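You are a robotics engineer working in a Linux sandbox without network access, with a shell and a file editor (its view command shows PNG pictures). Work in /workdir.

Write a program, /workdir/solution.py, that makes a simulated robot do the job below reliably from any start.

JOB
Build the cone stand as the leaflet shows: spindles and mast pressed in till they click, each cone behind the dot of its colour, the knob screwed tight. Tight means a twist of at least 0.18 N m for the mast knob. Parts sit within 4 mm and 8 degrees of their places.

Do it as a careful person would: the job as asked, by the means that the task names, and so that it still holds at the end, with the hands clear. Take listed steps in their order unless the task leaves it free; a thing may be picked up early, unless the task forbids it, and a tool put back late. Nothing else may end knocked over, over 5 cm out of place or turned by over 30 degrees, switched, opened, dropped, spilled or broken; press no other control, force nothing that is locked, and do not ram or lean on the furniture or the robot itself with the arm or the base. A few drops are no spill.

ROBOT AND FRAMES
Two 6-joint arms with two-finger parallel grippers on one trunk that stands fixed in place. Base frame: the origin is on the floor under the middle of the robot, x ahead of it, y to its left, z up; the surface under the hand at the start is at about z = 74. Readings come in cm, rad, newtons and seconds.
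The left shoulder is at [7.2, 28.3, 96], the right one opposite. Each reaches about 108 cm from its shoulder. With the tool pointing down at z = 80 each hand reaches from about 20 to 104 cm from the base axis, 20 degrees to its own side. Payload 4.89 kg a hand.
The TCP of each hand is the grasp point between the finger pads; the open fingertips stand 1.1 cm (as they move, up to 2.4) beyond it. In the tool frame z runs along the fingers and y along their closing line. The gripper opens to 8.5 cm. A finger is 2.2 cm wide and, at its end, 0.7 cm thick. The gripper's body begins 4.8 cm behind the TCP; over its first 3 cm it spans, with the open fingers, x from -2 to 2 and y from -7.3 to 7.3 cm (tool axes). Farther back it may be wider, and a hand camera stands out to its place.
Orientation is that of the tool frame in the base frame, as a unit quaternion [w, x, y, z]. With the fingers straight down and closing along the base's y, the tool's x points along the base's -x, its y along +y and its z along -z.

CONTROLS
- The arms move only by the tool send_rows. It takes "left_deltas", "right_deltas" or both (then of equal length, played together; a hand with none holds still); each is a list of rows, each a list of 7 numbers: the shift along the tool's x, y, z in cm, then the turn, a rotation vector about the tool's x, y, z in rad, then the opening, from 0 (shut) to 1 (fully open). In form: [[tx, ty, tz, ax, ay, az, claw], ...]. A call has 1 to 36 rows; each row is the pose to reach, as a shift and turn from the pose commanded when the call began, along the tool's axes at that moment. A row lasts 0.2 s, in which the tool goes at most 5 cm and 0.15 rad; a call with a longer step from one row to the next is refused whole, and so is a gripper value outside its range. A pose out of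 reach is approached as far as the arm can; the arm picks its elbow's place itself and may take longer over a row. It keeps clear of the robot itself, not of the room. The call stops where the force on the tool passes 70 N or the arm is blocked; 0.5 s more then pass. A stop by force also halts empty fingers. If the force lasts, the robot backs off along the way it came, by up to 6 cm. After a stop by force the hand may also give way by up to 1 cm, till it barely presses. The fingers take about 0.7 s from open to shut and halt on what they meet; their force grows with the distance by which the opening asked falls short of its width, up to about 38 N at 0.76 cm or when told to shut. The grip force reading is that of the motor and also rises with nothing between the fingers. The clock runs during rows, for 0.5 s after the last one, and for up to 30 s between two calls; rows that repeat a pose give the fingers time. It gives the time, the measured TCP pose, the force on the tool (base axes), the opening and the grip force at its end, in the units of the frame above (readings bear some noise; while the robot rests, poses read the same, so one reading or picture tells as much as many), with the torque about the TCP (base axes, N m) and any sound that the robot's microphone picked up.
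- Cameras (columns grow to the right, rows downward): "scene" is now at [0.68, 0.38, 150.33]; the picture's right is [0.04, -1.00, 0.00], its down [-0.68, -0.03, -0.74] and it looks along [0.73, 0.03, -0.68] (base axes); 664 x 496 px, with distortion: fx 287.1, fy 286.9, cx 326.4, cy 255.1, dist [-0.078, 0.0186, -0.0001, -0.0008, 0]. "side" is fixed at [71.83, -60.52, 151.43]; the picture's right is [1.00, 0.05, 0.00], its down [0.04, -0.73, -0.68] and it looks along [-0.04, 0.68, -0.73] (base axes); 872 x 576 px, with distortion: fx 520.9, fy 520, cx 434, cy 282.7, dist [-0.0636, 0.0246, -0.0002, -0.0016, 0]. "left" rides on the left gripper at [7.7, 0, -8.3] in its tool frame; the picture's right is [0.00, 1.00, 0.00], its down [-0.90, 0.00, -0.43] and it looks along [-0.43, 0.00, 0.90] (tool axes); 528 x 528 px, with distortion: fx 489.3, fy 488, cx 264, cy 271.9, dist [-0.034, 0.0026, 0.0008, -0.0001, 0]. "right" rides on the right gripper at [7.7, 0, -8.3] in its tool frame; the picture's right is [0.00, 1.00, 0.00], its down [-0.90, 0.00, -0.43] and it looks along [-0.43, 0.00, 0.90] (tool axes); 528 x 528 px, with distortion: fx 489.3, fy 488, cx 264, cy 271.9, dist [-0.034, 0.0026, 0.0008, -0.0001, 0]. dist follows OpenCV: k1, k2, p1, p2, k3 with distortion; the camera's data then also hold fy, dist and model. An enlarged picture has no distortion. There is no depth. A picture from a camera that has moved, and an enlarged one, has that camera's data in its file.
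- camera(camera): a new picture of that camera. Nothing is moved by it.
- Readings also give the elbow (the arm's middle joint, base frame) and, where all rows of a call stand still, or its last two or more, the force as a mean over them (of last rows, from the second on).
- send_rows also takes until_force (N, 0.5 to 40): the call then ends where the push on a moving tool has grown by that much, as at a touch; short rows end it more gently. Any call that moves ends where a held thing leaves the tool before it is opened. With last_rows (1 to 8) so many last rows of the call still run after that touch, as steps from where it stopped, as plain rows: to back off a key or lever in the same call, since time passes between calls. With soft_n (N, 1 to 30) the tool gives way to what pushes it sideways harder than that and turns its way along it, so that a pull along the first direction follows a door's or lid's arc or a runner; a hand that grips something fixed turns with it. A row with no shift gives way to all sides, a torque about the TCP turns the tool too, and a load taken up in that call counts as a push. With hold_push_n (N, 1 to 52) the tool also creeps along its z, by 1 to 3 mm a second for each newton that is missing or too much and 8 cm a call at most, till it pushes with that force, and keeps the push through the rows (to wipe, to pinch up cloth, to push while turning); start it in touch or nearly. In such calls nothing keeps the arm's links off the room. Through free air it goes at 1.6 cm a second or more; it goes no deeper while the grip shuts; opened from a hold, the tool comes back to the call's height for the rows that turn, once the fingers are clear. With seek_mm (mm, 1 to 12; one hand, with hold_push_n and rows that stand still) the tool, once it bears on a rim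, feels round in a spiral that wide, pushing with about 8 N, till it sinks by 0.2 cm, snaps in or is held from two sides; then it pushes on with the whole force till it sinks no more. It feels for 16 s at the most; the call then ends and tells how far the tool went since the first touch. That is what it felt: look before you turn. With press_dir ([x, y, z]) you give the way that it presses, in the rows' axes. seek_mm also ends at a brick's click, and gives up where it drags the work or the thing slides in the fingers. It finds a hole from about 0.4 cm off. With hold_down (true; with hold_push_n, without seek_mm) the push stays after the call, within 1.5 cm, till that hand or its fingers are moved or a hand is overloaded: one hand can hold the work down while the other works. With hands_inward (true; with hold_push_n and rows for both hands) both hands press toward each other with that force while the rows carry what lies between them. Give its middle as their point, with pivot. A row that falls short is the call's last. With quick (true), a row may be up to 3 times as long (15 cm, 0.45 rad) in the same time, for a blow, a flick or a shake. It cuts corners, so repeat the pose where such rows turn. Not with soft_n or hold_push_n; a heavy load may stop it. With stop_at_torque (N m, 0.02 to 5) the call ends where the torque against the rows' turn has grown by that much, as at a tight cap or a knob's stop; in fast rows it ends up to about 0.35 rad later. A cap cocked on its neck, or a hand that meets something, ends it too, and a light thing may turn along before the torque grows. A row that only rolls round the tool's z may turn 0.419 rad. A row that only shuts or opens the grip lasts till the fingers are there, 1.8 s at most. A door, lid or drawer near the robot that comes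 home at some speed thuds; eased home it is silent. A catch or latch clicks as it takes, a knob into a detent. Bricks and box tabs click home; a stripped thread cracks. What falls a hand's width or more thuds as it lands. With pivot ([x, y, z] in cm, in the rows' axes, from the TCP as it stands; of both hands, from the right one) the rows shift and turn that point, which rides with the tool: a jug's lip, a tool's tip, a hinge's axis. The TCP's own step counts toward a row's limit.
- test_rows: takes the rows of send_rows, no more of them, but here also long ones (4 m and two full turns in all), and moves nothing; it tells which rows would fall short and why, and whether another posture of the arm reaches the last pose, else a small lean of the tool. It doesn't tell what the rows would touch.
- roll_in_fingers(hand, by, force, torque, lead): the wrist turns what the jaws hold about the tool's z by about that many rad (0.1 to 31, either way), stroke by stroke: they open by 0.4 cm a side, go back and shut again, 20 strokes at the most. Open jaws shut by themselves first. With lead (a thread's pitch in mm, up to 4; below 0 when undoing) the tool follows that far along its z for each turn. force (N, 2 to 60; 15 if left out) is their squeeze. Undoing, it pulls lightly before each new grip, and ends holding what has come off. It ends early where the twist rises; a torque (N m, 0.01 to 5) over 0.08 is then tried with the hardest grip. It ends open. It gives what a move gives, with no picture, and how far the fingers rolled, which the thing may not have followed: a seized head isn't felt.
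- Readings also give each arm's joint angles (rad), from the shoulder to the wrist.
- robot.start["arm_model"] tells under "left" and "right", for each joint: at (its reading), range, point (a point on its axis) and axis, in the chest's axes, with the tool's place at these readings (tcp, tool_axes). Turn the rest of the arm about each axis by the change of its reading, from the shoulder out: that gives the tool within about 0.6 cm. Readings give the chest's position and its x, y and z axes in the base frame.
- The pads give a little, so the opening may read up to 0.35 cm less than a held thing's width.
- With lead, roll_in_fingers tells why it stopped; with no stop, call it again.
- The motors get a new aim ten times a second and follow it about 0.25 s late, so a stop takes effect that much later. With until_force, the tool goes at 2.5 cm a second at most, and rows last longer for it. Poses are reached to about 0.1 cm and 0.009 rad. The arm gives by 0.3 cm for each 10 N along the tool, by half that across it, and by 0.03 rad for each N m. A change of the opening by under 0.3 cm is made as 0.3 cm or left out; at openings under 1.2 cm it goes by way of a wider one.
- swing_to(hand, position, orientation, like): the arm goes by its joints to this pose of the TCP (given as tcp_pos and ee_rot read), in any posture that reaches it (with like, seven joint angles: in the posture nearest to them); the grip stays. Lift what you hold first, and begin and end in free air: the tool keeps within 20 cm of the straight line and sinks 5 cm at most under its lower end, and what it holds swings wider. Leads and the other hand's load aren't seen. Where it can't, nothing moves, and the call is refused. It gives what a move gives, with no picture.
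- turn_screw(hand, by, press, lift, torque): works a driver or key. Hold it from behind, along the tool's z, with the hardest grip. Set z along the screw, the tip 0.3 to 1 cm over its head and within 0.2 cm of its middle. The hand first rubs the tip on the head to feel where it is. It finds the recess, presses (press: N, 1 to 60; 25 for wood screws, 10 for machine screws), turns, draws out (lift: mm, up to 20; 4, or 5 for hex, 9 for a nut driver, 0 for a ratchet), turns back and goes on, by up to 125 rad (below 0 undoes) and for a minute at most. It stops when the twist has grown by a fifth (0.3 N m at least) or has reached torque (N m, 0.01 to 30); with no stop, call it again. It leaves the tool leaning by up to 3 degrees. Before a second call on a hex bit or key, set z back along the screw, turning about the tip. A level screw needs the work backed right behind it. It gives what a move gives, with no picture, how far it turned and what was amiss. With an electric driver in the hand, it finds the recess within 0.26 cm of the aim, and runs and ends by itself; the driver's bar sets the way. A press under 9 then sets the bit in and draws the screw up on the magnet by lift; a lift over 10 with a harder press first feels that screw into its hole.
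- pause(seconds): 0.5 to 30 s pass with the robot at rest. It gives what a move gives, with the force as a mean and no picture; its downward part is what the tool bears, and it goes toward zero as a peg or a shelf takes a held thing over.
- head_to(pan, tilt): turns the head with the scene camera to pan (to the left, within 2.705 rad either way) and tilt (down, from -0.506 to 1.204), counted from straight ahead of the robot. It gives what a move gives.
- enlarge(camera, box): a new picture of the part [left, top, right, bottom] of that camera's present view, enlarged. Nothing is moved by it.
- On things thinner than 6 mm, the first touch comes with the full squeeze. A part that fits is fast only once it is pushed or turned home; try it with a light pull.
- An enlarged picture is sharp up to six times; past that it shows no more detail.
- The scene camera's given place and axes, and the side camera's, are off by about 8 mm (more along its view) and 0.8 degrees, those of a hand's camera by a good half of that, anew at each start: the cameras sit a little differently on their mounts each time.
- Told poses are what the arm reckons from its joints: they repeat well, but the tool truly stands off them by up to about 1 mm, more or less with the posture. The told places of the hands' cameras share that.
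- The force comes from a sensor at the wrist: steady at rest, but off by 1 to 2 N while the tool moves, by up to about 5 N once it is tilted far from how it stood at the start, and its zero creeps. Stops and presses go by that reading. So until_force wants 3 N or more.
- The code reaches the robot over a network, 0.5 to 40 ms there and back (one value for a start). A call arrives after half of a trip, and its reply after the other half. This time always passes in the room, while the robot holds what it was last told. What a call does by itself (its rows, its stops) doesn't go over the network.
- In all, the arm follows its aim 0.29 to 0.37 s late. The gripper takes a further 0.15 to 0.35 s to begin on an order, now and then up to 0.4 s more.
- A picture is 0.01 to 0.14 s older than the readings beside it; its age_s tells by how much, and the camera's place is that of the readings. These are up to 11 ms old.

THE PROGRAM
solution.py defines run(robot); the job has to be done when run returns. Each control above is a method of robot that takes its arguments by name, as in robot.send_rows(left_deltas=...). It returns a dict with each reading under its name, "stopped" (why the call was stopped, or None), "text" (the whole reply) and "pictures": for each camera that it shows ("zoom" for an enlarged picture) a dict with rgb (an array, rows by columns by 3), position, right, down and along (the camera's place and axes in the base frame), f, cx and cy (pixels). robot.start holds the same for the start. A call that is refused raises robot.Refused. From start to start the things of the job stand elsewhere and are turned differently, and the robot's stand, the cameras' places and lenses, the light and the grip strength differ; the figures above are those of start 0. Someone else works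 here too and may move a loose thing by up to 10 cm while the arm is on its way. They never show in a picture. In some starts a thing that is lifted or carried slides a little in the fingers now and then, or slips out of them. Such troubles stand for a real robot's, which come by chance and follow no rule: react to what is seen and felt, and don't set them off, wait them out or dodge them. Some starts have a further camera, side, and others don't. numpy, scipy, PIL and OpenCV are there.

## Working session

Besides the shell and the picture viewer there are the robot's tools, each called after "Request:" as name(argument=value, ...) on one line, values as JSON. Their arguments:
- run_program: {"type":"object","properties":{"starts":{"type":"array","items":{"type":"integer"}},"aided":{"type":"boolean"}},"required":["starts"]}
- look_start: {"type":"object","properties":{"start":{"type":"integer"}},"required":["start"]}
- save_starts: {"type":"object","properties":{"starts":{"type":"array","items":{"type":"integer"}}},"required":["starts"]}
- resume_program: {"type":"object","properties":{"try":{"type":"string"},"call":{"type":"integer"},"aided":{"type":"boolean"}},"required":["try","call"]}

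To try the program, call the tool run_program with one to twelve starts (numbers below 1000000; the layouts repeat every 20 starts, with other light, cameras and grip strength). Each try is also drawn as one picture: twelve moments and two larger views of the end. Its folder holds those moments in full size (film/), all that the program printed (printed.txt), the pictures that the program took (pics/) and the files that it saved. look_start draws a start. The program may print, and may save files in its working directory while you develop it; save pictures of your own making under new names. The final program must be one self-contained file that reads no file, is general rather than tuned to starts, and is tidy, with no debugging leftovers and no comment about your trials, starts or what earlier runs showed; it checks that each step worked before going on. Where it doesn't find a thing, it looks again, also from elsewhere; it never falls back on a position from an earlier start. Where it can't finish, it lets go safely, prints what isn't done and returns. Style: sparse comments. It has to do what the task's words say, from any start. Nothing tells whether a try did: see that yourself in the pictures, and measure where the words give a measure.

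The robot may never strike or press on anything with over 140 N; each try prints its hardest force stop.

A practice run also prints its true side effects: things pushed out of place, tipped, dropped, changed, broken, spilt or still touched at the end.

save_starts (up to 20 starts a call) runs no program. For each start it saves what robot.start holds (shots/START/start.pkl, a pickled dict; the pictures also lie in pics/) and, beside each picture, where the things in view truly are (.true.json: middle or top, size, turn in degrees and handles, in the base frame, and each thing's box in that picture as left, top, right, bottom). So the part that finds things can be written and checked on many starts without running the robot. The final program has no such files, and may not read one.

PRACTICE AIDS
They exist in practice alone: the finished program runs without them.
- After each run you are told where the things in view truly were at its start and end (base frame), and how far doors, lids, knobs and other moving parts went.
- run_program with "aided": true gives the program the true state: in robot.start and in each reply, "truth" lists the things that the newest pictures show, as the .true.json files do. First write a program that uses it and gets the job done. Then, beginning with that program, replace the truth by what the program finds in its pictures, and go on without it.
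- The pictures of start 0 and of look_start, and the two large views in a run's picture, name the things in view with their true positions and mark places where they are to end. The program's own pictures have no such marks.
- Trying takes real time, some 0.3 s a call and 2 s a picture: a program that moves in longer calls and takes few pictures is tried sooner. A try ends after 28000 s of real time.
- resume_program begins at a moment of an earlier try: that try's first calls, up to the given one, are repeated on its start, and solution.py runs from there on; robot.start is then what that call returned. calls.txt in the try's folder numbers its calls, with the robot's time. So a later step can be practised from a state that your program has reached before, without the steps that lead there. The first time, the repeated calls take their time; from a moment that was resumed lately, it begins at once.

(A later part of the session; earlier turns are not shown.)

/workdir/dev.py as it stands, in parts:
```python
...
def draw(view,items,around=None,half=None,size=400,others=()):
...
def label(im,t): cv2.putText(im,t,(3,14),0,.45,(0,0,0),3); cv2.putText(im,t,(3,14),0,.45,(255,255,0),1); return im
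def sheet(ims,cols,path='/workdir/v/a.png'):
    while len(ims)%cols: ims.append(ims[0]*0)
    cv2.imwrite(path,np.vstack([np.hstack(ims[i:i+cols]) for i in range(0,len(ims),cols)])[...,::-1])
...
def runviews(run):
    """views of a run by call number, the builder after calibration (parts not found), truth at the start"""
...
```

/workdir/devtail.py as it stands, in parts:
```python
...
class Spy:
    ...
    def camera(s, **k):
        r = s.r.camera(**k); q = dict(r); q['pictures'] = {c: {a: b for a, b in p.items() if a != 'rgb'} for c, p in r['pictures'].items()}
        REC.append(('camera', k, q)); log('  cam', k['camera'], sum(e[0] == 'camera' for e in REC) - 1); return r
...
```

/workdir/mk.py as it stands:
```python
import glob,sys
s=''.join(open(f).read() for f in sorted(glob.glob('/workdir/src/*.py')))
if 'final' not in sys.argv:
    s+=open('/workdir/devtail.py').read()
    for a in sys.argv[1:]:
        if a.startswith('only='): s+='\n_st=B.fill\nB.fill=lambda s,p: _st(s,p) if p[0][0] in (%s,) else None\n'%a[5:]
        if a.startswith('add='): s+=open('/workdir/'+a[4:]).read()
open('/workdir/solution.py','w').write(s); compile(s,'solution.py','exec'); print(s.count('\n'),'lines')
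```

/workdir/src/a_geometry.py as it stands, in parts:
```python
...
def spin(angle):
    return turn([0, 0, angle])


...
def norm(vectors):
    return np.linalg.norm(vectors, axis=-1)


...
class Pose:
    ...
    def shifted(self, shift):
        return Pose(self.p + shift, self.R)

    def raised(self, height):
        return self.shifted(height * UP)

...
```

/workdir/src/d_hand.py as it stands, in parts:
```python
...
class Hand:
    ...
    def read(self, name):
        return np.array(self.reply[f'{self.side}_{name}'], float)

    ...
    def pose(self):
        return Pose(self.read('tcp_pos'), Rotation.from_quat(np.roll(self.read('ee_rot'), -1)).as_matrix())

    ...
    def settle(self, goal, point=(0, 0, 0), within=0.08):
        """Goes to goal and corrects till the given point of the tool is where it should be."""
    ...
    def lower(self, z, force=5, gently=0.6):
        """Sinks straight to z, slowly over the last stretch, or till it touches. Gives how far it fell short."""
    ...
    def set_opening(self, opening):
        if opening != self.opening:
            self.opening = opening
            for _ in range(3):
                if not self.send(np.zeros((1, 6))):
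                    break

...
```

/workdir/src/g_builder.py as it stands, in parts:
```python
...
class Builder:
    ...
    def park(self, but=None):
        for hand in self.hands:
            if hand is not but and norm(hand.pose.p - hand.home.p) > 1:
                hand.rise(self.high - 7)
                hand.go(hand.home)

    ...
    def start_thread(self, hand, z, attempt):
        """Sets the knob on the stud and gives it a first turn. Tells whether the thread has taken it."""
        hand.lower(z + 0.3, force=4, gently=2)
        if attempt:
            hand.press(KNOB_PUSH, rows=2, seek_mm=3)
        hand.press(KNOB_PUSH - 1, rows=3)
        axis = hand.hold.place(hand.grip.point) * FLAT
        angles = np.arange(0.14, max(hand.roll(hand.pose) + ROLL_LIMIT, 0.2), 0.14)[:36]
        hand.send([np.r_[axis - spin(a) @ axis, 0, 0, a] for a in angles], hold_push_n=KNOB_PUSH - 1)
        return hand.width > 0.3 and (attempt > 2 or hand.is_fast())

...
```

```bash
cd /workdir && cat > lg <<'EOF'
#!/bin/bash
# lg run [pattern]
grep -v '  mv\|  cam' /workdir/runs/$1/log.txt | grep -E "${2:-.}" | sed -E 's/ +/ /g; s/-0\. /0 /g; s/ \([0-9.]+s\)//' | cut -c1-${3:-190}
EOF
chmod +x lg; ./lg 018_start16 'check_hold|insert|!!|hunt|tighten|is_fast|screw|push_home|move_aside|real|take hold'; ./lg 018_start11 . | tail -8; ./lg 018_start11 'find \(.cone h|check_hold'
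```

```text
 47 103.2 take hold [-0.04 0 8.07] ax[0 0. -1.] yaw180 w1.19
 51 109.6 check_hold hold [-0.03 0.02 8.07] ax[0 0.01 -1. ] yaw-180 tight0.47 sunk0.51 any0.55 ERR[0.1 0. 0.02] tilt0 yaw-116.0
 55 118.3 insert True try0 left-0.11 ['snap']
 66 134.6 take hold [-0.02 0 8.12] ax[ 0. 0. -1.] yaw180 w1.19
 70 141.4 check_hold hold [-0.01 0.05 8.12] ax[0 0.01 -1. ] yaw-180 tight0.45 sunk0.45 any0.50 ERR[ 0.01 0.14 0 ] tilt1 yaw-117.0
 75 151.4 insert True try0 left-0.07 ['snap']
 87 170.0 take hold [0.05 0. 8.13] ax[0 0. -1.] yaw180 w1.19
 91 177.4 check_hold hold [0.06 0.04 8.18] ax[0 0.01 -1. ] yaw-180 tight0.40 sunk0.42 any0.49 ERR[0.02 0.04 0.07] tilt0 yaw-131.0
 95 186.0 insert True try0 left-0.01 ['snap']
106 203.0 take hold [-0.04 0 1.9 ] ax[0 0. -1.] yaw180 w5.25
107 204.3 !! advance Trouble the left hand was stopped: stopped in row 3 (left hand): the held thing left the tool; the commanded pose is now the measured one
108 204.3 !! check_hold Trouble the felt pad is no longer held
115 214.1 hunt ok
121 225.3 take hold [0.01 0. 1.86] ax[0 0. -1.] yaw180 w5.28
125 231.3 check_hold hold [-0.03 0.08 1.89] ax[0 0 -1.] yaw180 tight0.48 sunk0.50 any0.53 ERR[0.09 0.02 0.07] tilt1 yaw-161.0
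128 239.6 insert True try0 left0.28 []
139 255.5 take hold [-0.02 0 1.95] ax[0 0. -1.] yaw180 w5.31
142 260.0 check_hold hold [-0.05 0.09 1.91] ax[0 -0.01 -1. ] yaw180 tight0.43 sunk0.43 any0.44 ERR[-0.05 0.06 0.04] tilt2 yaw-41.0
146 269.5 insert True try0 left0.22 []
157 286.2 take hold [-0.05 0. 1.83] ax[0 0. -1.] yaw180 w5.25
161 292.2 check_hold hold [0.08 0.07 2.18] ax[0 0. -1.] yaw-180 tight0.39 sunk0.45 any0.46 ERR[0.09 0.17 0.24] tilt1 yaw-141.0
166 302.2 insert True try0 left0.42 []
176 318.9 take hold [-0.01 0. 2.99] ax[0 0. -1.] yaw180 w2.93
179 323.2 check_hold hold [0.01 0.07 3.07] ax[0 0. -1.] yaw-180 tight0.76 sunk0.77 any0.78 ERR[0.01 0.14 0.11] tilt0 yaw-154.0
182 331.6 insert True try0 left0.04 []
193 349.9 take hold [1.41 0. 1.29] ax[-0.99 0. 0.16] yaw0 w2.81
197 357.4 check_hold hold [1.38 0.08 1.25] ax[-0.99 0. 0.15] yaw0 tight0.63 sunk0.64 any0.66 ERR[-0.03 0.1 0.1 ] tilt95 yaw-122.0
201 365.0 move_aside True
209 379.7 take hold [1.04 0. 2.54] ax[-0.71 0. -0.71] yaw180 w2.81
213 387.7 check_hold hold [1.02 0.07 2.54] ax[-0.71 0. -0.71] yaw-180 tight0.62 sunk0.62 any0.63 ERR[-0.04 0.17 0.05] tilt2 yaw-127.0
217 395.3 move_aside True
224 409.7 take hold [0 0 2.96] ax[-0.01 0. -1. ] yaw180 w2.87
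227 413.8 check_hold hold [0. 0.08 2.99] ax[-0.01 0. -1. ] yaw-180 tight0.64 sunk0.64 any0.64 ERR[0.03 0.05 0.13] tilt0 yaw-119.0
231 423.5 insert True try0 left-0.06 []
242 443.9 take hold [0.83 0. 2.76] ax[-0.59 0. -0.81] yaw180 w2.75
247 454.2 check_hold hold [0.81 0.08 2.77] ax[-0.59 0. -0.81] yaw-180 tight0.74 sunk0.75 any0.76 ERR[-0.02 0.08 0.09] tilt1 yaw83.0
251 461.8 move_aside True
259 476.5 take hold [-0.02 0 3.03] ax[ 0. 0. -1.] yaw180 w2.73
262 480.9 check_hold hold [-0.02 0.07 2.98] ax[ 0. 0. -1.] yaw180 tight0.68 sunk0.70 any0.70 ERR[0.02 0.06 0.05] tilt0 yaw77.0
265 489.3 insert True try0 left0.09 []
277 512.5 take hold [0.02 0. 7.71] ax[0 0. -1.] yaw180 w4.55
280 517.2 check_hold hold [ 0.04 -0.03 7.72] ax[-0.01 0. -1. ] yaw-180 tight0.54 sunk0.55 any0.55 ERR[-0.11 -0.06 0.08] tilt0 yaw-52.0
283 525.5 insert True try0 left0.17 []
294 542.9 take hold [-0.04 0. 7.68] ax[0 0. -1.] yaw180 w4.73
297 548.4 check_hold hold [-0.03 -0.02 7.73] ax[-0.01 0. -1. ] yaw-180 tight0.51 sunk0.51 any0.51 ERR[-0.06 -0.09 0.19] tilt0 yaw8.0
300 556.8 insert True try0 left0.11 []
310 572.4 take hold [-0.04 0 7.71] ax[0 0. -1.] yaw180 w4.55
313 577.0 check_hold hold [0.02 0. 7.71] ax[-0.01 0 -1. ] yaw180 tight0.53 sunk0.52 any0.53 ERR[-0.03 0 0.09] tilt0 yaw-37.0
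316 585.5 insert True try0 left0.11 []
326 601.2 take hold [ 0.09 0. 15.08] ax[0 0. -1.] yaw180 w1.39
330 607.4 check_hold hold [ 0.12 0.05 15.04] ax[0 0 -1.] yaw180 tight0.59 sunk0.59 any0.63 ERR[-0.04 0.04 0.11] tilt0 yaw-81.0
335 619.5 insert True try0 left0.04 ['snap']
345 636.7 take hold [-0.05 0 2.77] ax[ 0. 0. -1.] yaw-0 w2.41
348 641.9 check_hold hold [-0.02 -0.02 2.77] ax[ 0.01 0. -1. ] yaw-0 tight0.47 sunk0.50 any0.51 ERR[-0.05 -0.04 0.05] tilt3 yaw-81.0
351 649.3 insert True try0 left-0.01 []
361 666.3 take hold [ 0. 0 2.87] ax[ 0. 0. -1.] yaw180 w2.67
365 675.1 check_hold hold [-0.01 -0.01 2.87] ax[ 0. 0 -1.] yaw-180 tight0.43 sunk0.44 any0.51 ERR[-0.05 0.06 0.08] tilt0 yaw83.0
370 690.8 is_fast True
370 690.8 insert True try0 left0.55 []
422 787.5 tighten (np.float64(5.135999999999999), np.float64(0.29))
424 790.3 screw ok
426 795.8 real 1641 cpu 43
188 358.1 track_base [75.81 1.73 74.01] ax[0. 0. 1.] yaw-88 m[0.66] w[0.61]
188 358.1 sits True m[0.49] w[0.37] off[-0.1 0.01 0.15]
188 358.1 finish ==== DONE cone holder
188 358.1 ways_to_take ('cone holder', 0, [])
188 358.1 move_aside False
188 358.1 !! make_room GiveUp the cone holder cannot be gripped where it lies
190 361.3 recover ok
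192 367.5 real 767 cpu 54
 38 66.4 find ('cone holder', ['[80.99 29.77 75.72] ax[ 0. 0 1.] yaw0', '[79.1 41.7 74.06] ax[0. 0. 1.] yaw0', '[100.31 -2.02 75.3 ] ax[-0.17 -0.98 0.08] yaw-104'])
 51 120.8 check_hold hold [0.03 0.06 8.16] ax[0 0.01 -1. ] yaw-180 tight0.50 sunk0.52 any0.54 ERR[ 0.06 0.16 -0.08] tilt0 yaw-103.0
 70 152.3 check_hold hold [0.05 0.07 8.08] ax[0 0.01 -1. ] yaw-180 tight0.49 sunk0.49 any0.50 ERR[ 0.09 0.09 -0.04] tilt0 yaw-118.0
 90 186.3 check_hold hold [-0.08 0.06 8.11] ax[ 0.01 0.01 -1. ] yaw180 tight0.43 sunk0.43 any0.43 ERR[ 0.2 0.08 -0.06] tilt0 yaw-118.0
110 218.7 check_hold hold [-0.06 0.11 1.91] ax[-0.01 0. -1. ] yaw-180 tight0.50 sunk0.50 any0.53 ERR[0.09 0.1 0.04] tilt0 yaw-148.0
128 249.3 check_hold hold [-0.05 0.11 1.82] ax[0 -0.01 -1. ] yaw180 tight0.44 sunk0.44 any0.44 ERR[ 0.1 0.16 0 ] tilt2 yaw-118.0
147 281.3 check_hold hold [-0.05 0.1 1.87] ax[0 0. -1.] yaw-180 tight0.49 sunk0.48 any0.50 ERR[0.12 0.02 0.03] tilt0 yaw-163.0
165 313.2 check_hold hold [0.04 0.1 3.02] ax[0 0. -1.] yaw-180 tight0.73 sunk0.74 any0.75 ERR[ 0.09 0.07 -0.01] tilt0 yaw-148.0
182 347.2 check_hold hold [0.01 0.1 3.07] ax[ 0.01 0. -1. ] yaw180 tight0.71 sunk0.71 any0.71 ERR[0.02 0.1 0.05] tilt0 yaw-177.0
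```

View /workdir/runs/018_start16/film.png

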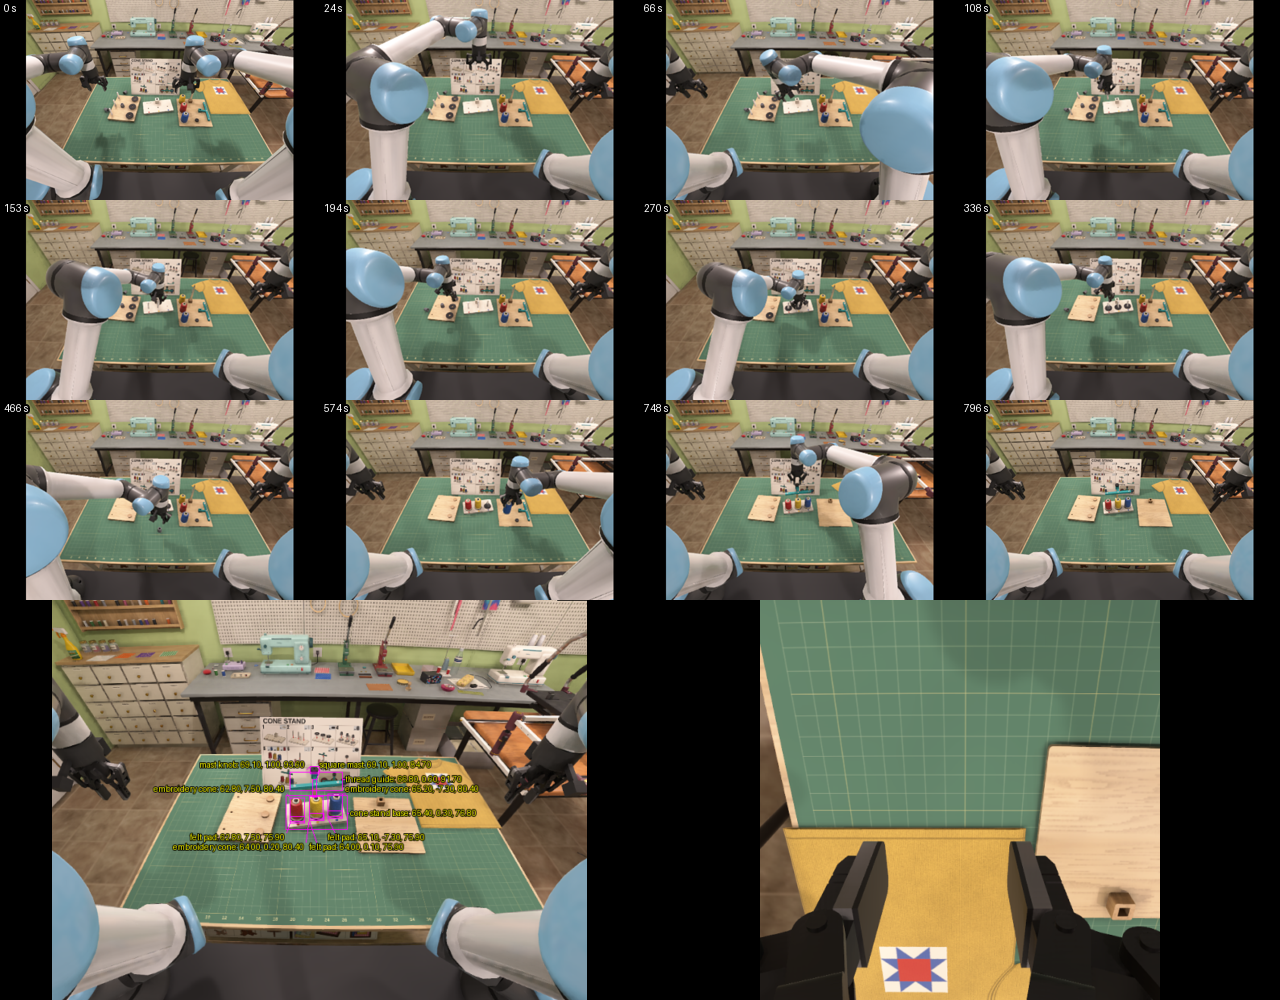

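```bash
cd /workdir && cat runs/018_start16/printed.txt | cut -c1-200 | tail -5; grep '  mv' runs/018_start16/log.txt | sed -E 's/ +/ /g; s/hold_push_n/hp/; s/\[0\. 0\. 0\. 0\. 0\. /[/' | awk '$1>=366' | cut -c1-150 | awk 'NR<14 || NR>34'
```

```text
204 advance the left hand was stopped: stopped in row 3 (left hand): the held thing left the tool; the commanded pose is now the measured one
204 check_hold the felt pad is no longer held
366 677.5 mv r 3 [-0.1 0.12 1.22 0.01 0. -0.01 0. ] -> [69.02 0.93 97.45] F [ 0.4 -0.2 0. ] Tz -0.02 w 2.67
367 679.9 mv r 11 [-0.01 0.01 1.42 0. 0. 0. 0. ] until_force=4 -> [69.05 0.94 96.37] F [0.9 0.4 0.6] Tz -0.01 w 2.67 stopped in row 9 (right hand): th
368 681.2 mv r 3 [0. 0.] hp=4.5 -> [69.05 0.92 96.37] F [0.8 2.7 4.5] Tz -0.05 w 2.67
369 689.1 mv r 36 [ 0. -0.02 0. 0. 0. 5.04 0. ] hp=4.5 -> [69.03 0.96 96.28] F [0.2 0.8 4.2] Tz 0.02 w 2.67
370 690.8 mv r 5 [0. 0.] hp=3.5 -> [69.03 0.94 96.28] F [-0.1 3.1 -4.6] Tz 0.02 w 2.67
371 693.0 mv r 1 [0. 0.46] -> [69.04 0.96 96.28] F [0.6 0.4 0.2] Tz -0.01 w 3.89
372 693.9 mv r 1 [ 0. 0. -0.3 0. 0. 0. 0.46] -> [69.04 0.9 96.69] F [ 0.3 -0.1 -0.1] Tz -0.04 w 3.89
373 697.4 mv r 14 [ 0. 0. 0. 0. 0. -5.21 0.46] -> [69.04 0.87 96.72] F [1. 0.2 0.3] Tz -0.02 w 3.89
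374 698.7 mv r 3 [ 0.02 -0.07 0.3 0. 0. 0. 0.46] -> [69.04 0.99 96.41] F [0.9 0.2 0.4] Tz 0.0 w 3.89
375 700.0 mv r 1 [0. 0.] -> [69.04 0.98 96.43] F [ 1. -0.2 0.7] Tz -0.03 w 2.67
376 704.2 mv r 15 [5.6 0. ] hp=5.5 -> [69.06 1. 96.32] F [ 0.2 -0.3 4.1] Tz 0.02 w 2.67
377 705.3 mv r 1 [0. 0.46] -> [69.08 0.98 96.06] F [ 0.4 -0.3 0.5] Tz -0.02 w 3.89
378 706.2 mv r 1 [ 0. 0. -0.3 0. 0. 0. 0.46] -> [69.07 1. 96.4 ] F [0. 0. 0.1] Tz -0.01 w 3.89
400 758.6 mv r 15 [ 0. 0. 0. 0. 0. -5.6 0.46] -> [69.05 0.92 96.24] F [1.1 0.2 0.4] Tz -0.04 w 3.97
401 759.9 mv r 3 [ 0.01 -0.02 0.26 0. 0. 0. 0.46] -> [69.06 0.94 95.92] F [0.9 0. 0.7] Tz -0.01 w 3.97
402 761.2 mv r 1 [0. 0.] -> [69.05 0.99 95.94] F [1. 0.3 0.7] Tz 0.0 w 2.61
403 762.6 mv r 3 [0. 0.] hp=5.5 hold_down=True -> [69.06 0.99 95.94] F [ 1.2 -0.1 5.9] Tz 0.0 w 2.61
404 763.9 mv r 3 [0.3 0. ] hp=5.5 hold_down=True -> [69.07 0.99 95.93] F [0.2 0.3 5.8] Tz -0.02 w 2.61
405 765.2 mv r 3 [0.3 0. ] hp=5.5 hold_down=True -> [69.07 0.99 95.92] F [0.2 0.8 4.2] Tz 0.02 w 2.61
406 766.5 mv r 3 [0.28 0. ] hp=5.5 hold_down=True -> [69.08 0.98 95.89] F [-0.7 0.1 6.1] Tz -0.03 w 2.61
407 767.8 mv r 3 [0.3 0. ] hp=5.5 hold_down=True -> [69.07 0.98 95.89] F [ 0.7 -0.5 3.9] Tz -0.02 w 2.61
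408 769.1 mv r 3 [0.3 0. ] hp=5.5 hold_down=True -> [69.06 0.98 95.88] F [ 0.1 -0.1 4.3] Tz 0.04 w 2.61
409 770.4 mv r 3 [0.25 0. ] hp=5.5 hold_down=True -> [69.07 0.98 95.87] F [-0.5 -0.3 6.2] Tz 0.03 w 2.61
410 771.8 mv r 3 [0.26 0. ] hp=5.5 hold_down=True -> [69.07 0.97 95.87] F [-0.3 -0.2 4.6] Tz 0.01 w 2.61
411 773.1 mv r 3 [0.29 0. ] hp=5.5 hold_down=True -> [69.07 0.97 95.86] F [0.3 0.4 4.3] Tz -0.01 w 2.61
412 774.4 mv r 3 [0.3 0. ] hp=5.5 hold_down=True -> [69.06 0.98 95.85] F [0. 1.1 4. ] Tz 0.0 w 2.61
413 775.7 mv r 3 [0.3 0. ] hp=5.5 hold_down=True -> [69.07 0.98 95.84] F [0.1 0.4 4.4] Tz -0.03 w 2.61
414 777.0 mv r 3 [0.3 0. ] hp=5.5 hold_down=True -> [69.07 0.98 95.84] F [-0.4 0.7 6.3] Tz 0.01 w 2.61
415 778.3 mv r 3 [0.29 0. ] hp=5.5 hold_down=True -> [69.06 0.96 95.84] F [0.4 0.3 4.2] Tz 0.02 w 2.61
416 779.6 mv r 3 [0.28 0. ] hp=5.5 hold_down=True -> [69.07 0.97 95.83] F [-0.3 -0.3 3.6] Tz 0.01 w 2.61
417 780.9 mv r 3 [0.29 0. ] hp=5.5 hold_down=True -> [69.07 0.97 95.82] F [0.4 0.2 6.1] Tz 0.01 w 2.61
418 782.2 mv r 3 [0.29 0. ] hp=5.5 hold_down=True -> [69.06 0.97 95.82] F [ 0.1 -0.8 4.1] Tz 0.0 w 2.61
419 783.6 mv r 3 [0.3 0. ] hp=5.5 hold_down=True -> [69.06 0.97 95.81] F [ 0.1 -0.2 6.5] Tz 0.03 w 2.61
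420 784.9 mv r 3 [0.26 0. ] hp=5.5 hold_down=True -> [69.06 0.97 95.8 ] F [0.1 0.1 5. ] Tz 0.15 w 2.61
421 786.2 mv r 3 [0.12 0. ] hp=5.5 hold_down=True -> [69.06 0.97 95.8 ] F [ 0.5 -0.7 6.5] Tz 0.14 w 2.61
422 787.5 mv r 3 [0.13 0. ] hp=5.5 hold_down=True -> [69.06 0.97 95.79] F [ 0. -0.2 4.2] Tz 0.29 w 2.61
423 788.8 mv r 1 [0. 0.52] -> [69.07 0.98 95.61] F [0.3 0. 0. ] Tz 0.01 w 4.44
424 790.3 mv r 4 [ 0.02 -0. -6. -0. -0. 0. 0.52] -> [ 69.06 0.99 101.59] F [0.8 0.5 0.2] Tz -0.03 w 4.44
426 795.8 mv r 19 [-57.08 -8.45 -7.56 0. -0. -1.91 0.52] -> [ 41.99 -49.97 109.19] F [0.8 0.7 0.4] Tz -0.02 w 4.44
```

```bash
cd /workdir && sed -E 's/ +/ /g' runs/018_start16/log.txt | awk '$1>=100 && $1<=123' | cut -c1-170; sed -E 's/ +/ /g' runs/018_start16/log.txt | awk '$1>=155 && $1<=168' | cut -c1-200
```

```text
100 194.1 mv l 10 [17.47 21.1 0.61 0.01 0.01 0.16 0.84] -> [63.42 20.02 87.52] F [ 0.7 -0.5 -0.1] Tz 0.0 w 7.08
101 194.1 cam left 28
101 194.1 examine felt pad [63.43 20.07 76.57] ax[0. 0. 1.] yaw-45 m[0.63 0.62] w[0.54 0.53] tint1.00 ERR[0.03 0.07 0.07] tilt0 yaw-96.0 (0.1s)
102 198.2 mv l 5 [0.01 0.03 7.55 0. 0. 0. 0.84] until_force=7 -> [63.38 20. 80.01] F [ 0.4 -0.2 -0.1] Tz 0.0 w 7.08
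103 198.2 cam left 29
103 198.2 examine felt pad [63.43 20.08 76.6 ] ax[0. 0. 1.] yaw-45 m[0.58 0.58] w[0.51 0.51] tint1.00 ERR[0.03 0.08 0.1 ] tilt0 yaw-96.0 (0.0s)
104 199.6 mv l 3 [ 0.02 0.09 -0. 0. 0. 0. 0.84] -> [63.37 20.11 79.98] F [ 0.6 0.3 -0.4] Tz 0.0 w 7.08
105 201.7 mv l 6 [0. 0.01 1.54 0. 0. 0. 0.84] until_force=5 -> [63.41 20.12 78.48] F [ 0.2 0.1 -0.2] Tz 0.0 w 7.08
106 203.0 mv l 1 [0. 0. 0. 0. 0. 0. 0.62] -> [63.41 20.12 78.5 ] F [ 0.6 0.1 -0.1] Tz -0.01 w 5.25
106 203.0 take hold [-0.04 -0. 1.9 ] ax[-0. 0. -1.] yaw180 w5.25 (0.2s)
107 204.3 mv l 5 [-0.01 -0.03 -9.03 -0. 0. 0. 0.62] -> [63.41 20.11 85.35] F [ 0.5 -0.1 0. ] Tz 0.0 w 5.31 stopped in row 3 (left hand): the held thing left the tool; the
107 204.3 !! advance Trouble the left hand was stopped: stopped in row 3 (left hand): the held thing left the tool; the commanded pose is now the measured one
108 204.3 cam left 30
108 204.3 !! check_hold Trouble the felt pad is no longer held
109 206.0 mv l 1 [0. 0. 0. 0. 0. 0. 0.8] -> [63.42 20.11 85.36] F [ 0.4 -0.1 -0.3] Tz 0.0 w 6.79
110 207.7 mv l 5 [ 0.05 0.02 -10. 0. -0. -0. 0.8 ] -> [63.39 20.12 95.37] F [ 0.7 0.1 -0.4] Tz -0.01 w 6.79
110 207.7 recover ok (0.2s)
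111 209.2 mv l 4 [ 0.03 0.01 -6.62 0. -0. -0. 0.8 ] -> [ 63.38 20.11 101.98] F [ 0.3 -0.3 -0.3] Tz -0.01 w 6.79
112 211.2 mv l 6 [12. 0.74 -6.95 0. -0.01 -0.19 1. ] -> [ 55.44 29.1 108.98] F [ 0.2 -0.2 -0.4] Tz -0.01 w 8.53
113 211.2 cam left 31
114 214.1 mv l 11 [-10.18 -14.85 0.01 -0. -0. -1.2 1. ] -> [ 55.49 11.07 109. ] F [ 0.3 0.2 -0.3] Tz -0.01 w 8.53
115 214.1 cam left 32
115 214.1 find ('felt pad', ['[71.79 19.18 76.58] ax[0. 0. 1.] yaw-0', '[63.48 20.1 76.49] ax[ 0. -0. 1.] yaw0', '[54.85 20.83 76.6 ] ax[0. 0. 1.] yaw-0']) (0.2s)
115 214.1 hunt ok (0.4s)
115 214.1 ways_to_take ('felt pad', 28, np.float64(1.8)) (0.3s)
115 214.1 plan felt pad left z0.3 tilt0.00 w5.4/7.1 [63.48 20.1 78.34] ax[-0. 0. -1.] yaw-150
116 217.6 mv l 10 [-11.62 2.96 21.55 -0. 0. 0.08 0.84] -> [63.44 20.12 87.42] F [ 0.2 0.1 -0.1] Tz 0.0 w 7.13
117 217.6 cam left 33
117 217.6 examine felt pad [63.4 20.14 76.58] ax[ 0. -0. 1.] yaw30 m[0.65 0.64] w[0.62 0.61] tint1.00 ERR[-0. 0.04 0.08] tilt0 yaw-95.0 (0.1s)
118 221.6 mv l 5 [0.01 0. 7.45 0. 0. 0. 0.84] until_force=7 -> [63.44 20.11 80.02] F [0. 0.2 0.1] Tz 0.0 w 7.13
119 221.6 cam left 34
119 221.6 examine felt pad [63.39 20.15 76.59] ax[ 0. -0. 1.] yaw30 m[0.61 0.61] w[0.55 0.55] tint1.00 ERR[-0.01 0.05 0.09] tilt0 yaw-95.0 (0.0s)
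120 223.8 mv l 6 [0. 0. 1.58 0. 0. 0. 0.84] until_force=5 -> [63.42 20.1 78.42] F [ 0.3 0. -0.1] Tz 0.0 w 7.13
121 225.3 mv l 1 [0. 0. 0. 0. 0. 0. 0.62] -> [63.42 20.1 78.45] F [-0.1 0.1 0.8] Tz 0.0 w 5.28
121 225.3 take hold [0.01 0. 1.86] ax[-0. 0. -1.] yaw180 w5.28 (0.2s)
122 227.1 mv l 5 [-0.02 -0. -9.07 -0. 0. -0. 0.62] -> [63.39 20.13 87.51] F [ 0.3 0.2 -0.3] Tz -0.01 w 5.28
123 230.0 mv l 11 [ 6.81 -10.57 -0.02 0. 0. 1.15 0.62] -> [62.86 7.56 87.5 ] F [-0.1 0.4 -0.5] Tz 0.0 w 5.28
155 282.6 mv l 3 [0.01 0.12 0. 0. 0. 0. 0.84] -> [54.9 20.87 79.97] F [ 0.1 0.1 -0.4] Tz -0.01 w 7.13
156 284.7 mv l 6 [ 0. -0.01 1.55 0. 0. 0. 0.84] until_force=5 -> [54.87 20.9 78.37] F [ 0. -0.3 0.1] Tz 0.01 w 7.13
157 286.2 mv l 1 [0. 0. 0. 0. 0. 0. 0.62] -> [54.87 20.91 78.4 ] F [-0.7 0. 0.9] Tz 0.0 w 5.25
157 286.2 take hold [-0.05 0. 1.83] ax[-0. 0. -1.] yaw180 w5.25 (0.2s)
158 287.9 mv l 5 [-0.01 0.06 -9.14 0. 0. 0. 0.62] -> [54.87 20.89 87.52] F [ 0. 0.1 -0.5] Tz -0.01 w 5.28
159 290.9 mv l 11 [-17.1 -24.54 -0.15 0.01 -0. 0.89 0.62] -> [65.04 -7.23 87.66] F [ 0.1 0.3 -0.3] Tz 0.0 w 5.28
160 292.2 mv l 3 [-0. 0.09 1.16 -0. 0. 0. 0.62] -> [65.16 -7.23 86.52] F [-0.2 0.1 -0.1] Tz 0.0 w 5.25
161 292.2 cam left 43
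161 292.2 check_hold hold [0.08 0.07 2.18] ax[-0. 0. -1.] yaw-180 tight0.39 sunk0.45 any0.46 ERR[0.09 0.17 0.24] tilt1 yaw-141.0 (0.2s)
161 292.2 track_base [65.39 0.41 73.99] ax[0. 0. 1.] yaw-81 m[0.59] w[0.54] (0.1s)
162 293.8 mv l 3 [-0.09 0. 0.94 -0. -0.01 -0.01 0.62] -> [65.13 -7.21 85.58] F [-0.2 0. 0.1] Tz 0.0 w 5.25
163 295.1 mv l 3 [-0.11 0.02 0. 0. 0. 0. 0.62] -> [65.24 -7.29 85.58] F [-0.1 0. -0.4] Tz 0.0 w 5.25
164 297.2 mv l 11 [ 0.01 -0.01 1.4 0. 0. 0. 0.62] until_force=5 -> [65.25 -7.33 84.41] F [-0.7 0.2 -0.1] Tz 0.0 w 5.19 stopped in row 9 (left hand): the held thing left the tool; the commanded pose is
165 298.5 mv l 3 [ 0. -0. 0.23 0. 0. 0. 0.62] until_force=5 -> [65.22 -7.34 84.19] F [-1.2 0.3 0.5] Tz 0.0 w 5.19
166 302.2 mv l 9 [ 0.06 -0.02 6.61 0. 0. 0. 0.62] until_force=5 -> [65.24 -7.34 78.2 ] F [-0.3 0.1 0.2] Tz 0.0 w 5.19 stopped in row 8 (left hand): the force on the tool changed by as much as was aske
166 302.2 insert True try0 left0.42 [] (0.0s)
167 303.5 mv l 1 [0. 0. 0. 0. 0. 0. 0.84] -> [65.24 -7.35 78.2 ] F [-0.1 0.2 0. ] Tz 0.0 w 7.08
168 305.0 mv l 4 [-0.04 0.01 -3.93 0. 0. 0. 0.84] -> [65.23 -7.34 82.13] F [ 0. 0.1 -0.8] Tz -0.01 w 7.08
```

```bash
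cd /workdir && cat > t_x.py <<'EOF'
from dev import *
ims=[]
for run,calls in ('runs/018_start16',(108,125,142,161)),('runs/014_start7',(122,153)),('runs/018_start11',(110,128)):
    b,V,T=runviews(run)
    for i in calls:
        v=V[i]; a=v.tool@Pose([0,0,1.86],DOWN); ims.append(label(draw(v,[(PAD.held,a)],a.p,4,380),run[5:]+' %d'%i))
sheet(ims,4)
EOF
python3 t_x.py
```

```text
(no output)
```

View /workdir/v/a.png

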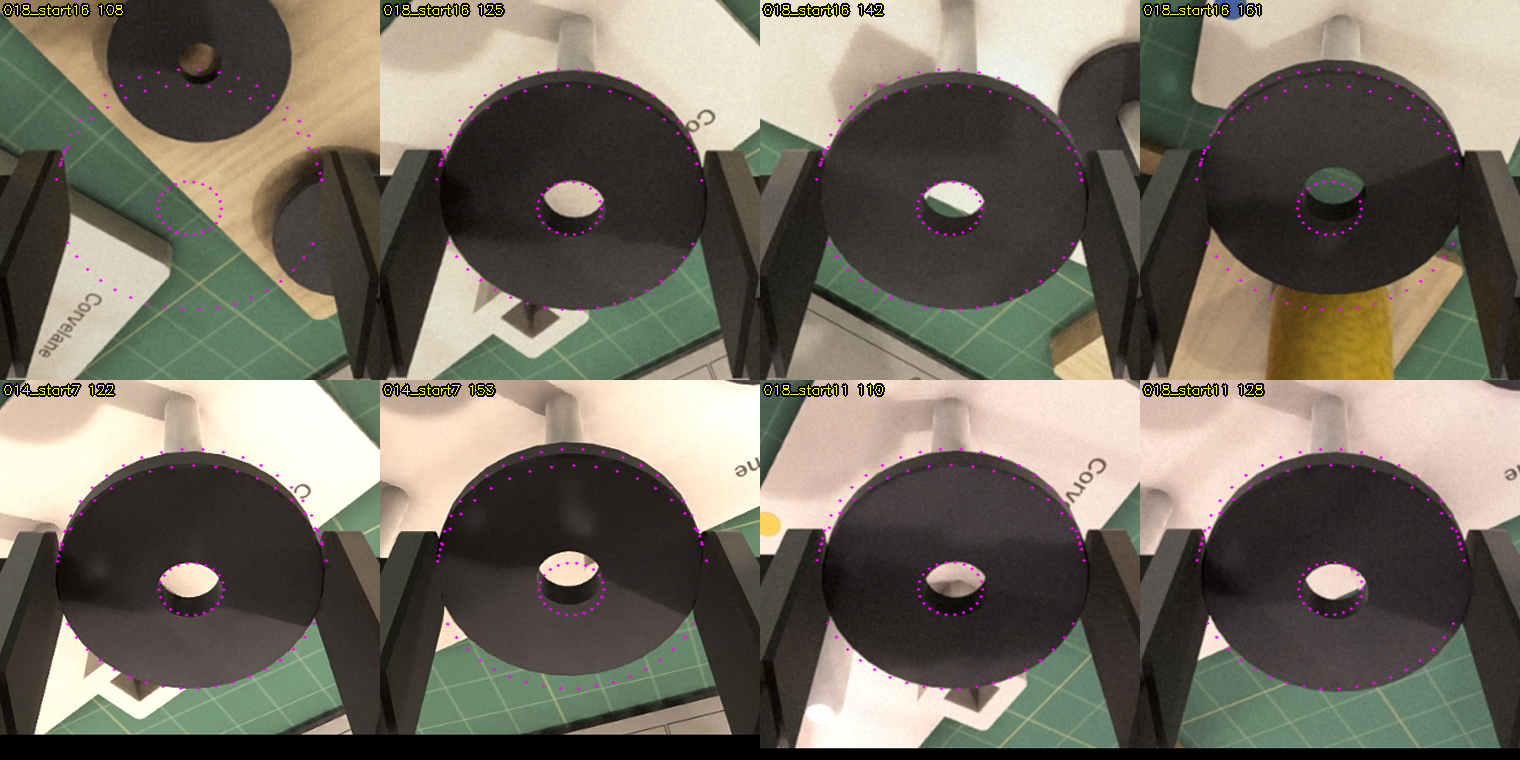

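```bash
cd /workdir && cat > x_pad.py <<'EOF'

def _run(robot):
    b = Builder(robot); h = b.hands[0]
    pads = [np.array(t['centre']) for t in robot.start['truth'] if t['name'] == 'felt pad']
    def sag():
        r = robot.camera(camera='left'); T = [np.array(t['centre']) for t in r['truth'] if t['name'] == 'felt pad']
        t = min(T, key=lambda t: norm((t - h.pose.p) * FLAT)); return t
    def rel(t): return '%.2f' % (h.pose.p[2] - t[2] - 1.56)
    b.park(but=h)
    for n in range(12):
        p = pads[n % 2]; sq = (5.25, 4.9, 5.25, 4.9, 4.6, 4.6)[n // 2]; h.opening = 7.1
        tool = Pose(p + 1.56 * UP, spin(-0.3 * (n % 3)) @ DOWN)
        h.go(tool.raised(9)); h.go(tool.raised(1.5)); h.settle(tool.raised(1.5)); h.lower(tool.p[2])
        h.set_opening(sq); out = ['sq', sq, 'w', h.width, 'F', h.read('grasp_force')]
        try:
            h.go(tool.raised(9)); h.go(tool.raised(9).shifted([-6, -6, 0])); h.go(tool.raised(9)); out += ['sag', rel(sag()), 'w', h.width, 'F', h.read('grasp_force')]
            h.set_opening(5.25); h.go(tool.raised(8)); out += ['relaxed', rel(sag()), 'w', h.width, 'F', h.read('grasp_force')]
        except Trouble as e: out += ['LEFT', rel(sag())]
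        print(*out)
        h.go(tool.raised(1.5)); h.lower(tool.p[2] + 0.1); h.set_opening(7.1); h.go(tool.raised(9)); pads[n % 2] = sag()
EOF
python3 mk.py add=x_pad.py
```

```text
1637 lines
```

Request:
run_program(starts=[16,7], aided=true)

```text
start 16: the program ran to its end; ended at 262 s after 194 calls; force stops 0; side effects: none; picture: runs/019_start16/film.png
truly, at the start (base frame, cm): cone stand base middle [65.4, 0.4, 76.8], turned -81.0 degrees; felt pad middle [54.9, 20.8, 76.8], turned -96.0 degrees; cone holder middle [81.3, 29.2, 75.3], turned -116.0 degrees; felt pad middle [63.4, 20.0, 76.8], turned -96.0 degrees; cone holder middle [64.2, 27.9, 77.2], turned -96.0 degrees; felt pad middle [71.9, 19.1, 76.8], turned -96.0 degrees; cone holder middle [61.2, 40.5, 75.3], turned 154.0 degrees; embroidery cone middle [61.1, -18.9, 79.0], turned -91.0 degrees; embroidery cone middle [69.9, -19.1, 79.0], turned -91.0 degrees; embroidery cone middle [52.3, -18.7, 79.0], turned -91.0 degrees; thread guide middle [60.8, -34.6, 75.9], turned -1.0 degrees; spindle middle [56.3, 34.6, 78.6], turned -96.0 degrees; spindle middle [64.8, 33.7, 78.6], turned -96.0 degrees; spindle middle [73.2, 32.9, 78.6], turned -96.0 degrees; square mast middle [70.9, -26.4, 83.8], turned -91.0 degrees; mast knob middle [51.9, -28.0, 75.6], turned -91.0 degrees
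truly, at the end (base frame, cm): cone stand base middle [65.4, 0.3, 76.8], turned -81.0 degrees; felt pad middle [55.7, 21.3, 76.6], turned -95.0 degrees; cone holder middle [81.3, 29.2, 75.3], turned -116.0 degrees; felt pad middle [62.5, 14.5, 76.3], turned -109.0 degrees; cone holder middle [64.5, 25.5, 77.2], turned -98.0 degrees; felt pad middle [71.7, 16.4, 76.8], turned -98.0 degrees; cone holder middle [61.2, 40.5, 75.3], turned 154.0 degrees; embroidery cone middle [61.1, -18.9, 79.0], turned -91.0 degrees; embroidery cone middle [69.9, -19.1, 79.0], turned -91.0 degrees; embroidery cone middle [52.3, -18.7, 79.0], turned -91.0 degrees; thread guide middle [60.8, -34.6, 75.9], turned -1.0 degrees; spindle middle [56.9, 32.5, 78.6], turned -84.0 degrees; spindle middle [65.3, 31.3, 78.6], turned -94.0 degrees; spindle middle [73.8, 30.1, 78.6], turned -96.0 degrees; square mast middle [70.9, -26.4, 83.8], turned -91.0 degrees; mast knob middle [51.9, -28.0, 75.6], turned -91.0 degrees
sq 5.25 w 5.28 F 1.5 sag 0.02 w 5.28 F 0.9 relaxed -0.01 w 5.28 F 1.0
sq 5.25 w 5.31 F 0.9 sag -0.01 w 5.31 F 0.8 relaxed -0.02 w 5.31 F 1.1
sq 4.9 w 4.99 F 2.4 sag 0.03 w 4.99 F 1.9 relaxed 7.99 w 5.28 F 0.0
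sq 4.9 w 4.99 F 2.5 sag -0.04 w 4.99 F 2.1 relaxed 8.54 w 5.28 F 0.1
sq 5.25 w 5.19 F 1.7 sag 0.05 w 5.19 F 1.8 relaxed 0.10 w 5.19 F 1.5
sq 5.25 w 5.45 F 3.8 sag 9.01 w 5.25 F 0.1 relaxed 7.98 w 5.25 F 0.1
sq 4.9 w 4.96 F 0.8 sag 9.01 w 4.93 F 0.1 relaxed 8.02 w 5.25 F 0.1
sq 4.9 w 5.08 F 3.0 sag 8.99 w 4.96 F 0.1 relaxed 7.98 w 5.25 F 0.1
sq 4.6 w 4.61 F 3.8 sag 9.07 w 4.44 F 0.1 relaxed 8.13 w 5.25 F 0.1
sq 4.6 w 4.76 F 3.2 sag 9.00 w 4.61 F 0.0 relaxed 7.96 w 5.28 F 0.2
sq 4.6 w 4.73 F 2.7 sag 9.10 w 4.61 F 0.0 relaxed 8.07 w 5.31 F 0.0
sq 4.6 w 4.81 F 3.7 sag 9.01 w 4.64 F 0.0 relaxed 8.03 w 5.25 F 0.1

start 7: the program ran to its end; ended at 245 s after 192 calls; force stops 0; side effects: none; picture: runs/019_start7/film.png
truly, at the start (base frame, cm): cone stand base middle [69.8, -2.7, 76.8], turned -78.0 degrees; felt pad middle [58.3, 16.9, 76.8], turned -92.0 degrees; cone holder middle [64.2, 37.8, 75.5], turned 90.0 degrees; felt pad middle [66.8, 16.6, 76.8], turned -92.0 degrees; cone holder middle [67.0, 24.6, 77.2], turned -92.0 degrees; felt pad middle [75.3, 16.3, 76.8], turned -92.0 degrees; cone holder middle [50.3, 19.6, 75.5], turned 48.0 degrees; embroidery cone middle [69.9, -21.8, 79.0], turned -92.0 degrees; embroidery cone middle [78.7, -22.1, 79.0], turned -92.0 degrees; embroidery cone middle [61.1, -21.6, 79.0], turned -92.0 degrees; thread guide middle [69.5, -37.5, 75.9], turned -2.0 degrees; spindle middle [58.7, 30.6, 78.6], turned -92.0 degrees; spindle middle [67.2, 30.4, 78.6], turned -92.0 degrees; spindle middle [75.7, 30.1, 78.6], turned -92.0 degrees; square mast middle [79.7, -29.4, 83.8], turned -92.0 degrees; mast knob middle [60.7, -30.9, 75.6], turned -92.0 degrees
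truly, at the end (base frame, cm): cone stand base middle [69.8, -2.7, 76.8], turned -78.0 degrees; felt pad middle [61.0, 21.6, 76.5], turned -86.0 degrees; cone holder middle [64.2, 37.8, 75.5], turned 90.0 degrees; felt pad middle [67.4, 15.4, 76.5], turned -92.0 degrees; cone holder middle [69.1, 25.8, 77.2], turned -98.0 degrees; felt pad middle [76.3, 16.6, 76.8], turned -98.0 degrees; cone holder middle [50.3, 19.6, 75.5], turned 48.0 degrees; embroidery cone middle [69.9, -21.8, 79.0], turned -92.0 degrees; embroidery cone middle [78.7, -22.1, 79.0], turned -92.0 degrees; embroidery cone middle [61.1, -21.6, 79.0], turned -92.0 degrees; thread guide middle [69.5, -37.5, 75.9], turned -2.0 degrees; spindle middle [61.4, 32.7, 78.6], turned -89.0 degrees; spindle middle [69.8, 31.4, 78.6], turned -95.0 degrees; spindle middle [78.3, 30.3, 78.6], turned -98.0 degrees; square mast middle [79.7, -29.4, 83.8], turned -92.0 degrees; mast knob middle [60.7, -30.9, 75.6], turned -92.0 degrees
sq 5.25 w 5.29 F 1.0 sag 0.05 w 5.29 F 1.5 relaxed 0.01 w 5.29 F 1.6
sq 5.25 w 5.32 F 1.2 sag -0.09 w 5.32 F 2.2 relaxed -0.08 w 5.32 F 1.3
sq 4.9 w 5.05 F 3.2 sag -0.04 w 5.0 F 2.3 relaxed 8.33 w 5.29 F 0.0
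sq 4.9 w 5.0 F 2.3 sag 0.11 w 5.0 F 2.0 relaxed 7.95 w 5.29 F 0.0
sq 5.25 w 5.37 F 2.4 sag 8.97 w 5.29 F 0.0 relaxed 8.02 w 5.29 F 0.1
sq 5.25 w 5.29 F 0.1 sag -0.73 w 5.32 F 0.2 relaxed -0.78 w 5.32 F 0.4
sq 4.9 w 5.0 F 2.5 sag 8.92 w 4.91 F 0.0 relaxed 8.06 w 5.32 F 0.1
sq 4.9 w 4.97 F 1.4 sag 9.05 w 4.91 F 0.1 relaxed 8.00 w 5.32 F 0.1
sq 4.6 w 4.72 F 2.5 sag 8.98 w 4.59 F 0.0 relaxed 8.07 w 5.32 F 0.0
sq 4.6 w 4.64 F 1.1 sag 9.14 w 4.59 F 0.0 relaxed 8.20 w 5.32 F 0.0
sq 4.6 w 4.75 F 3.2 sag 9.03 w 4.64 F 0.0 relaxed 8.00 w 5.24 F 0.0
sq 4.6 w 4.67 F 1.3 sag 9.15 w 4.64 F 0.1 relaxed 8.10 w 5.24 F 0.1
```

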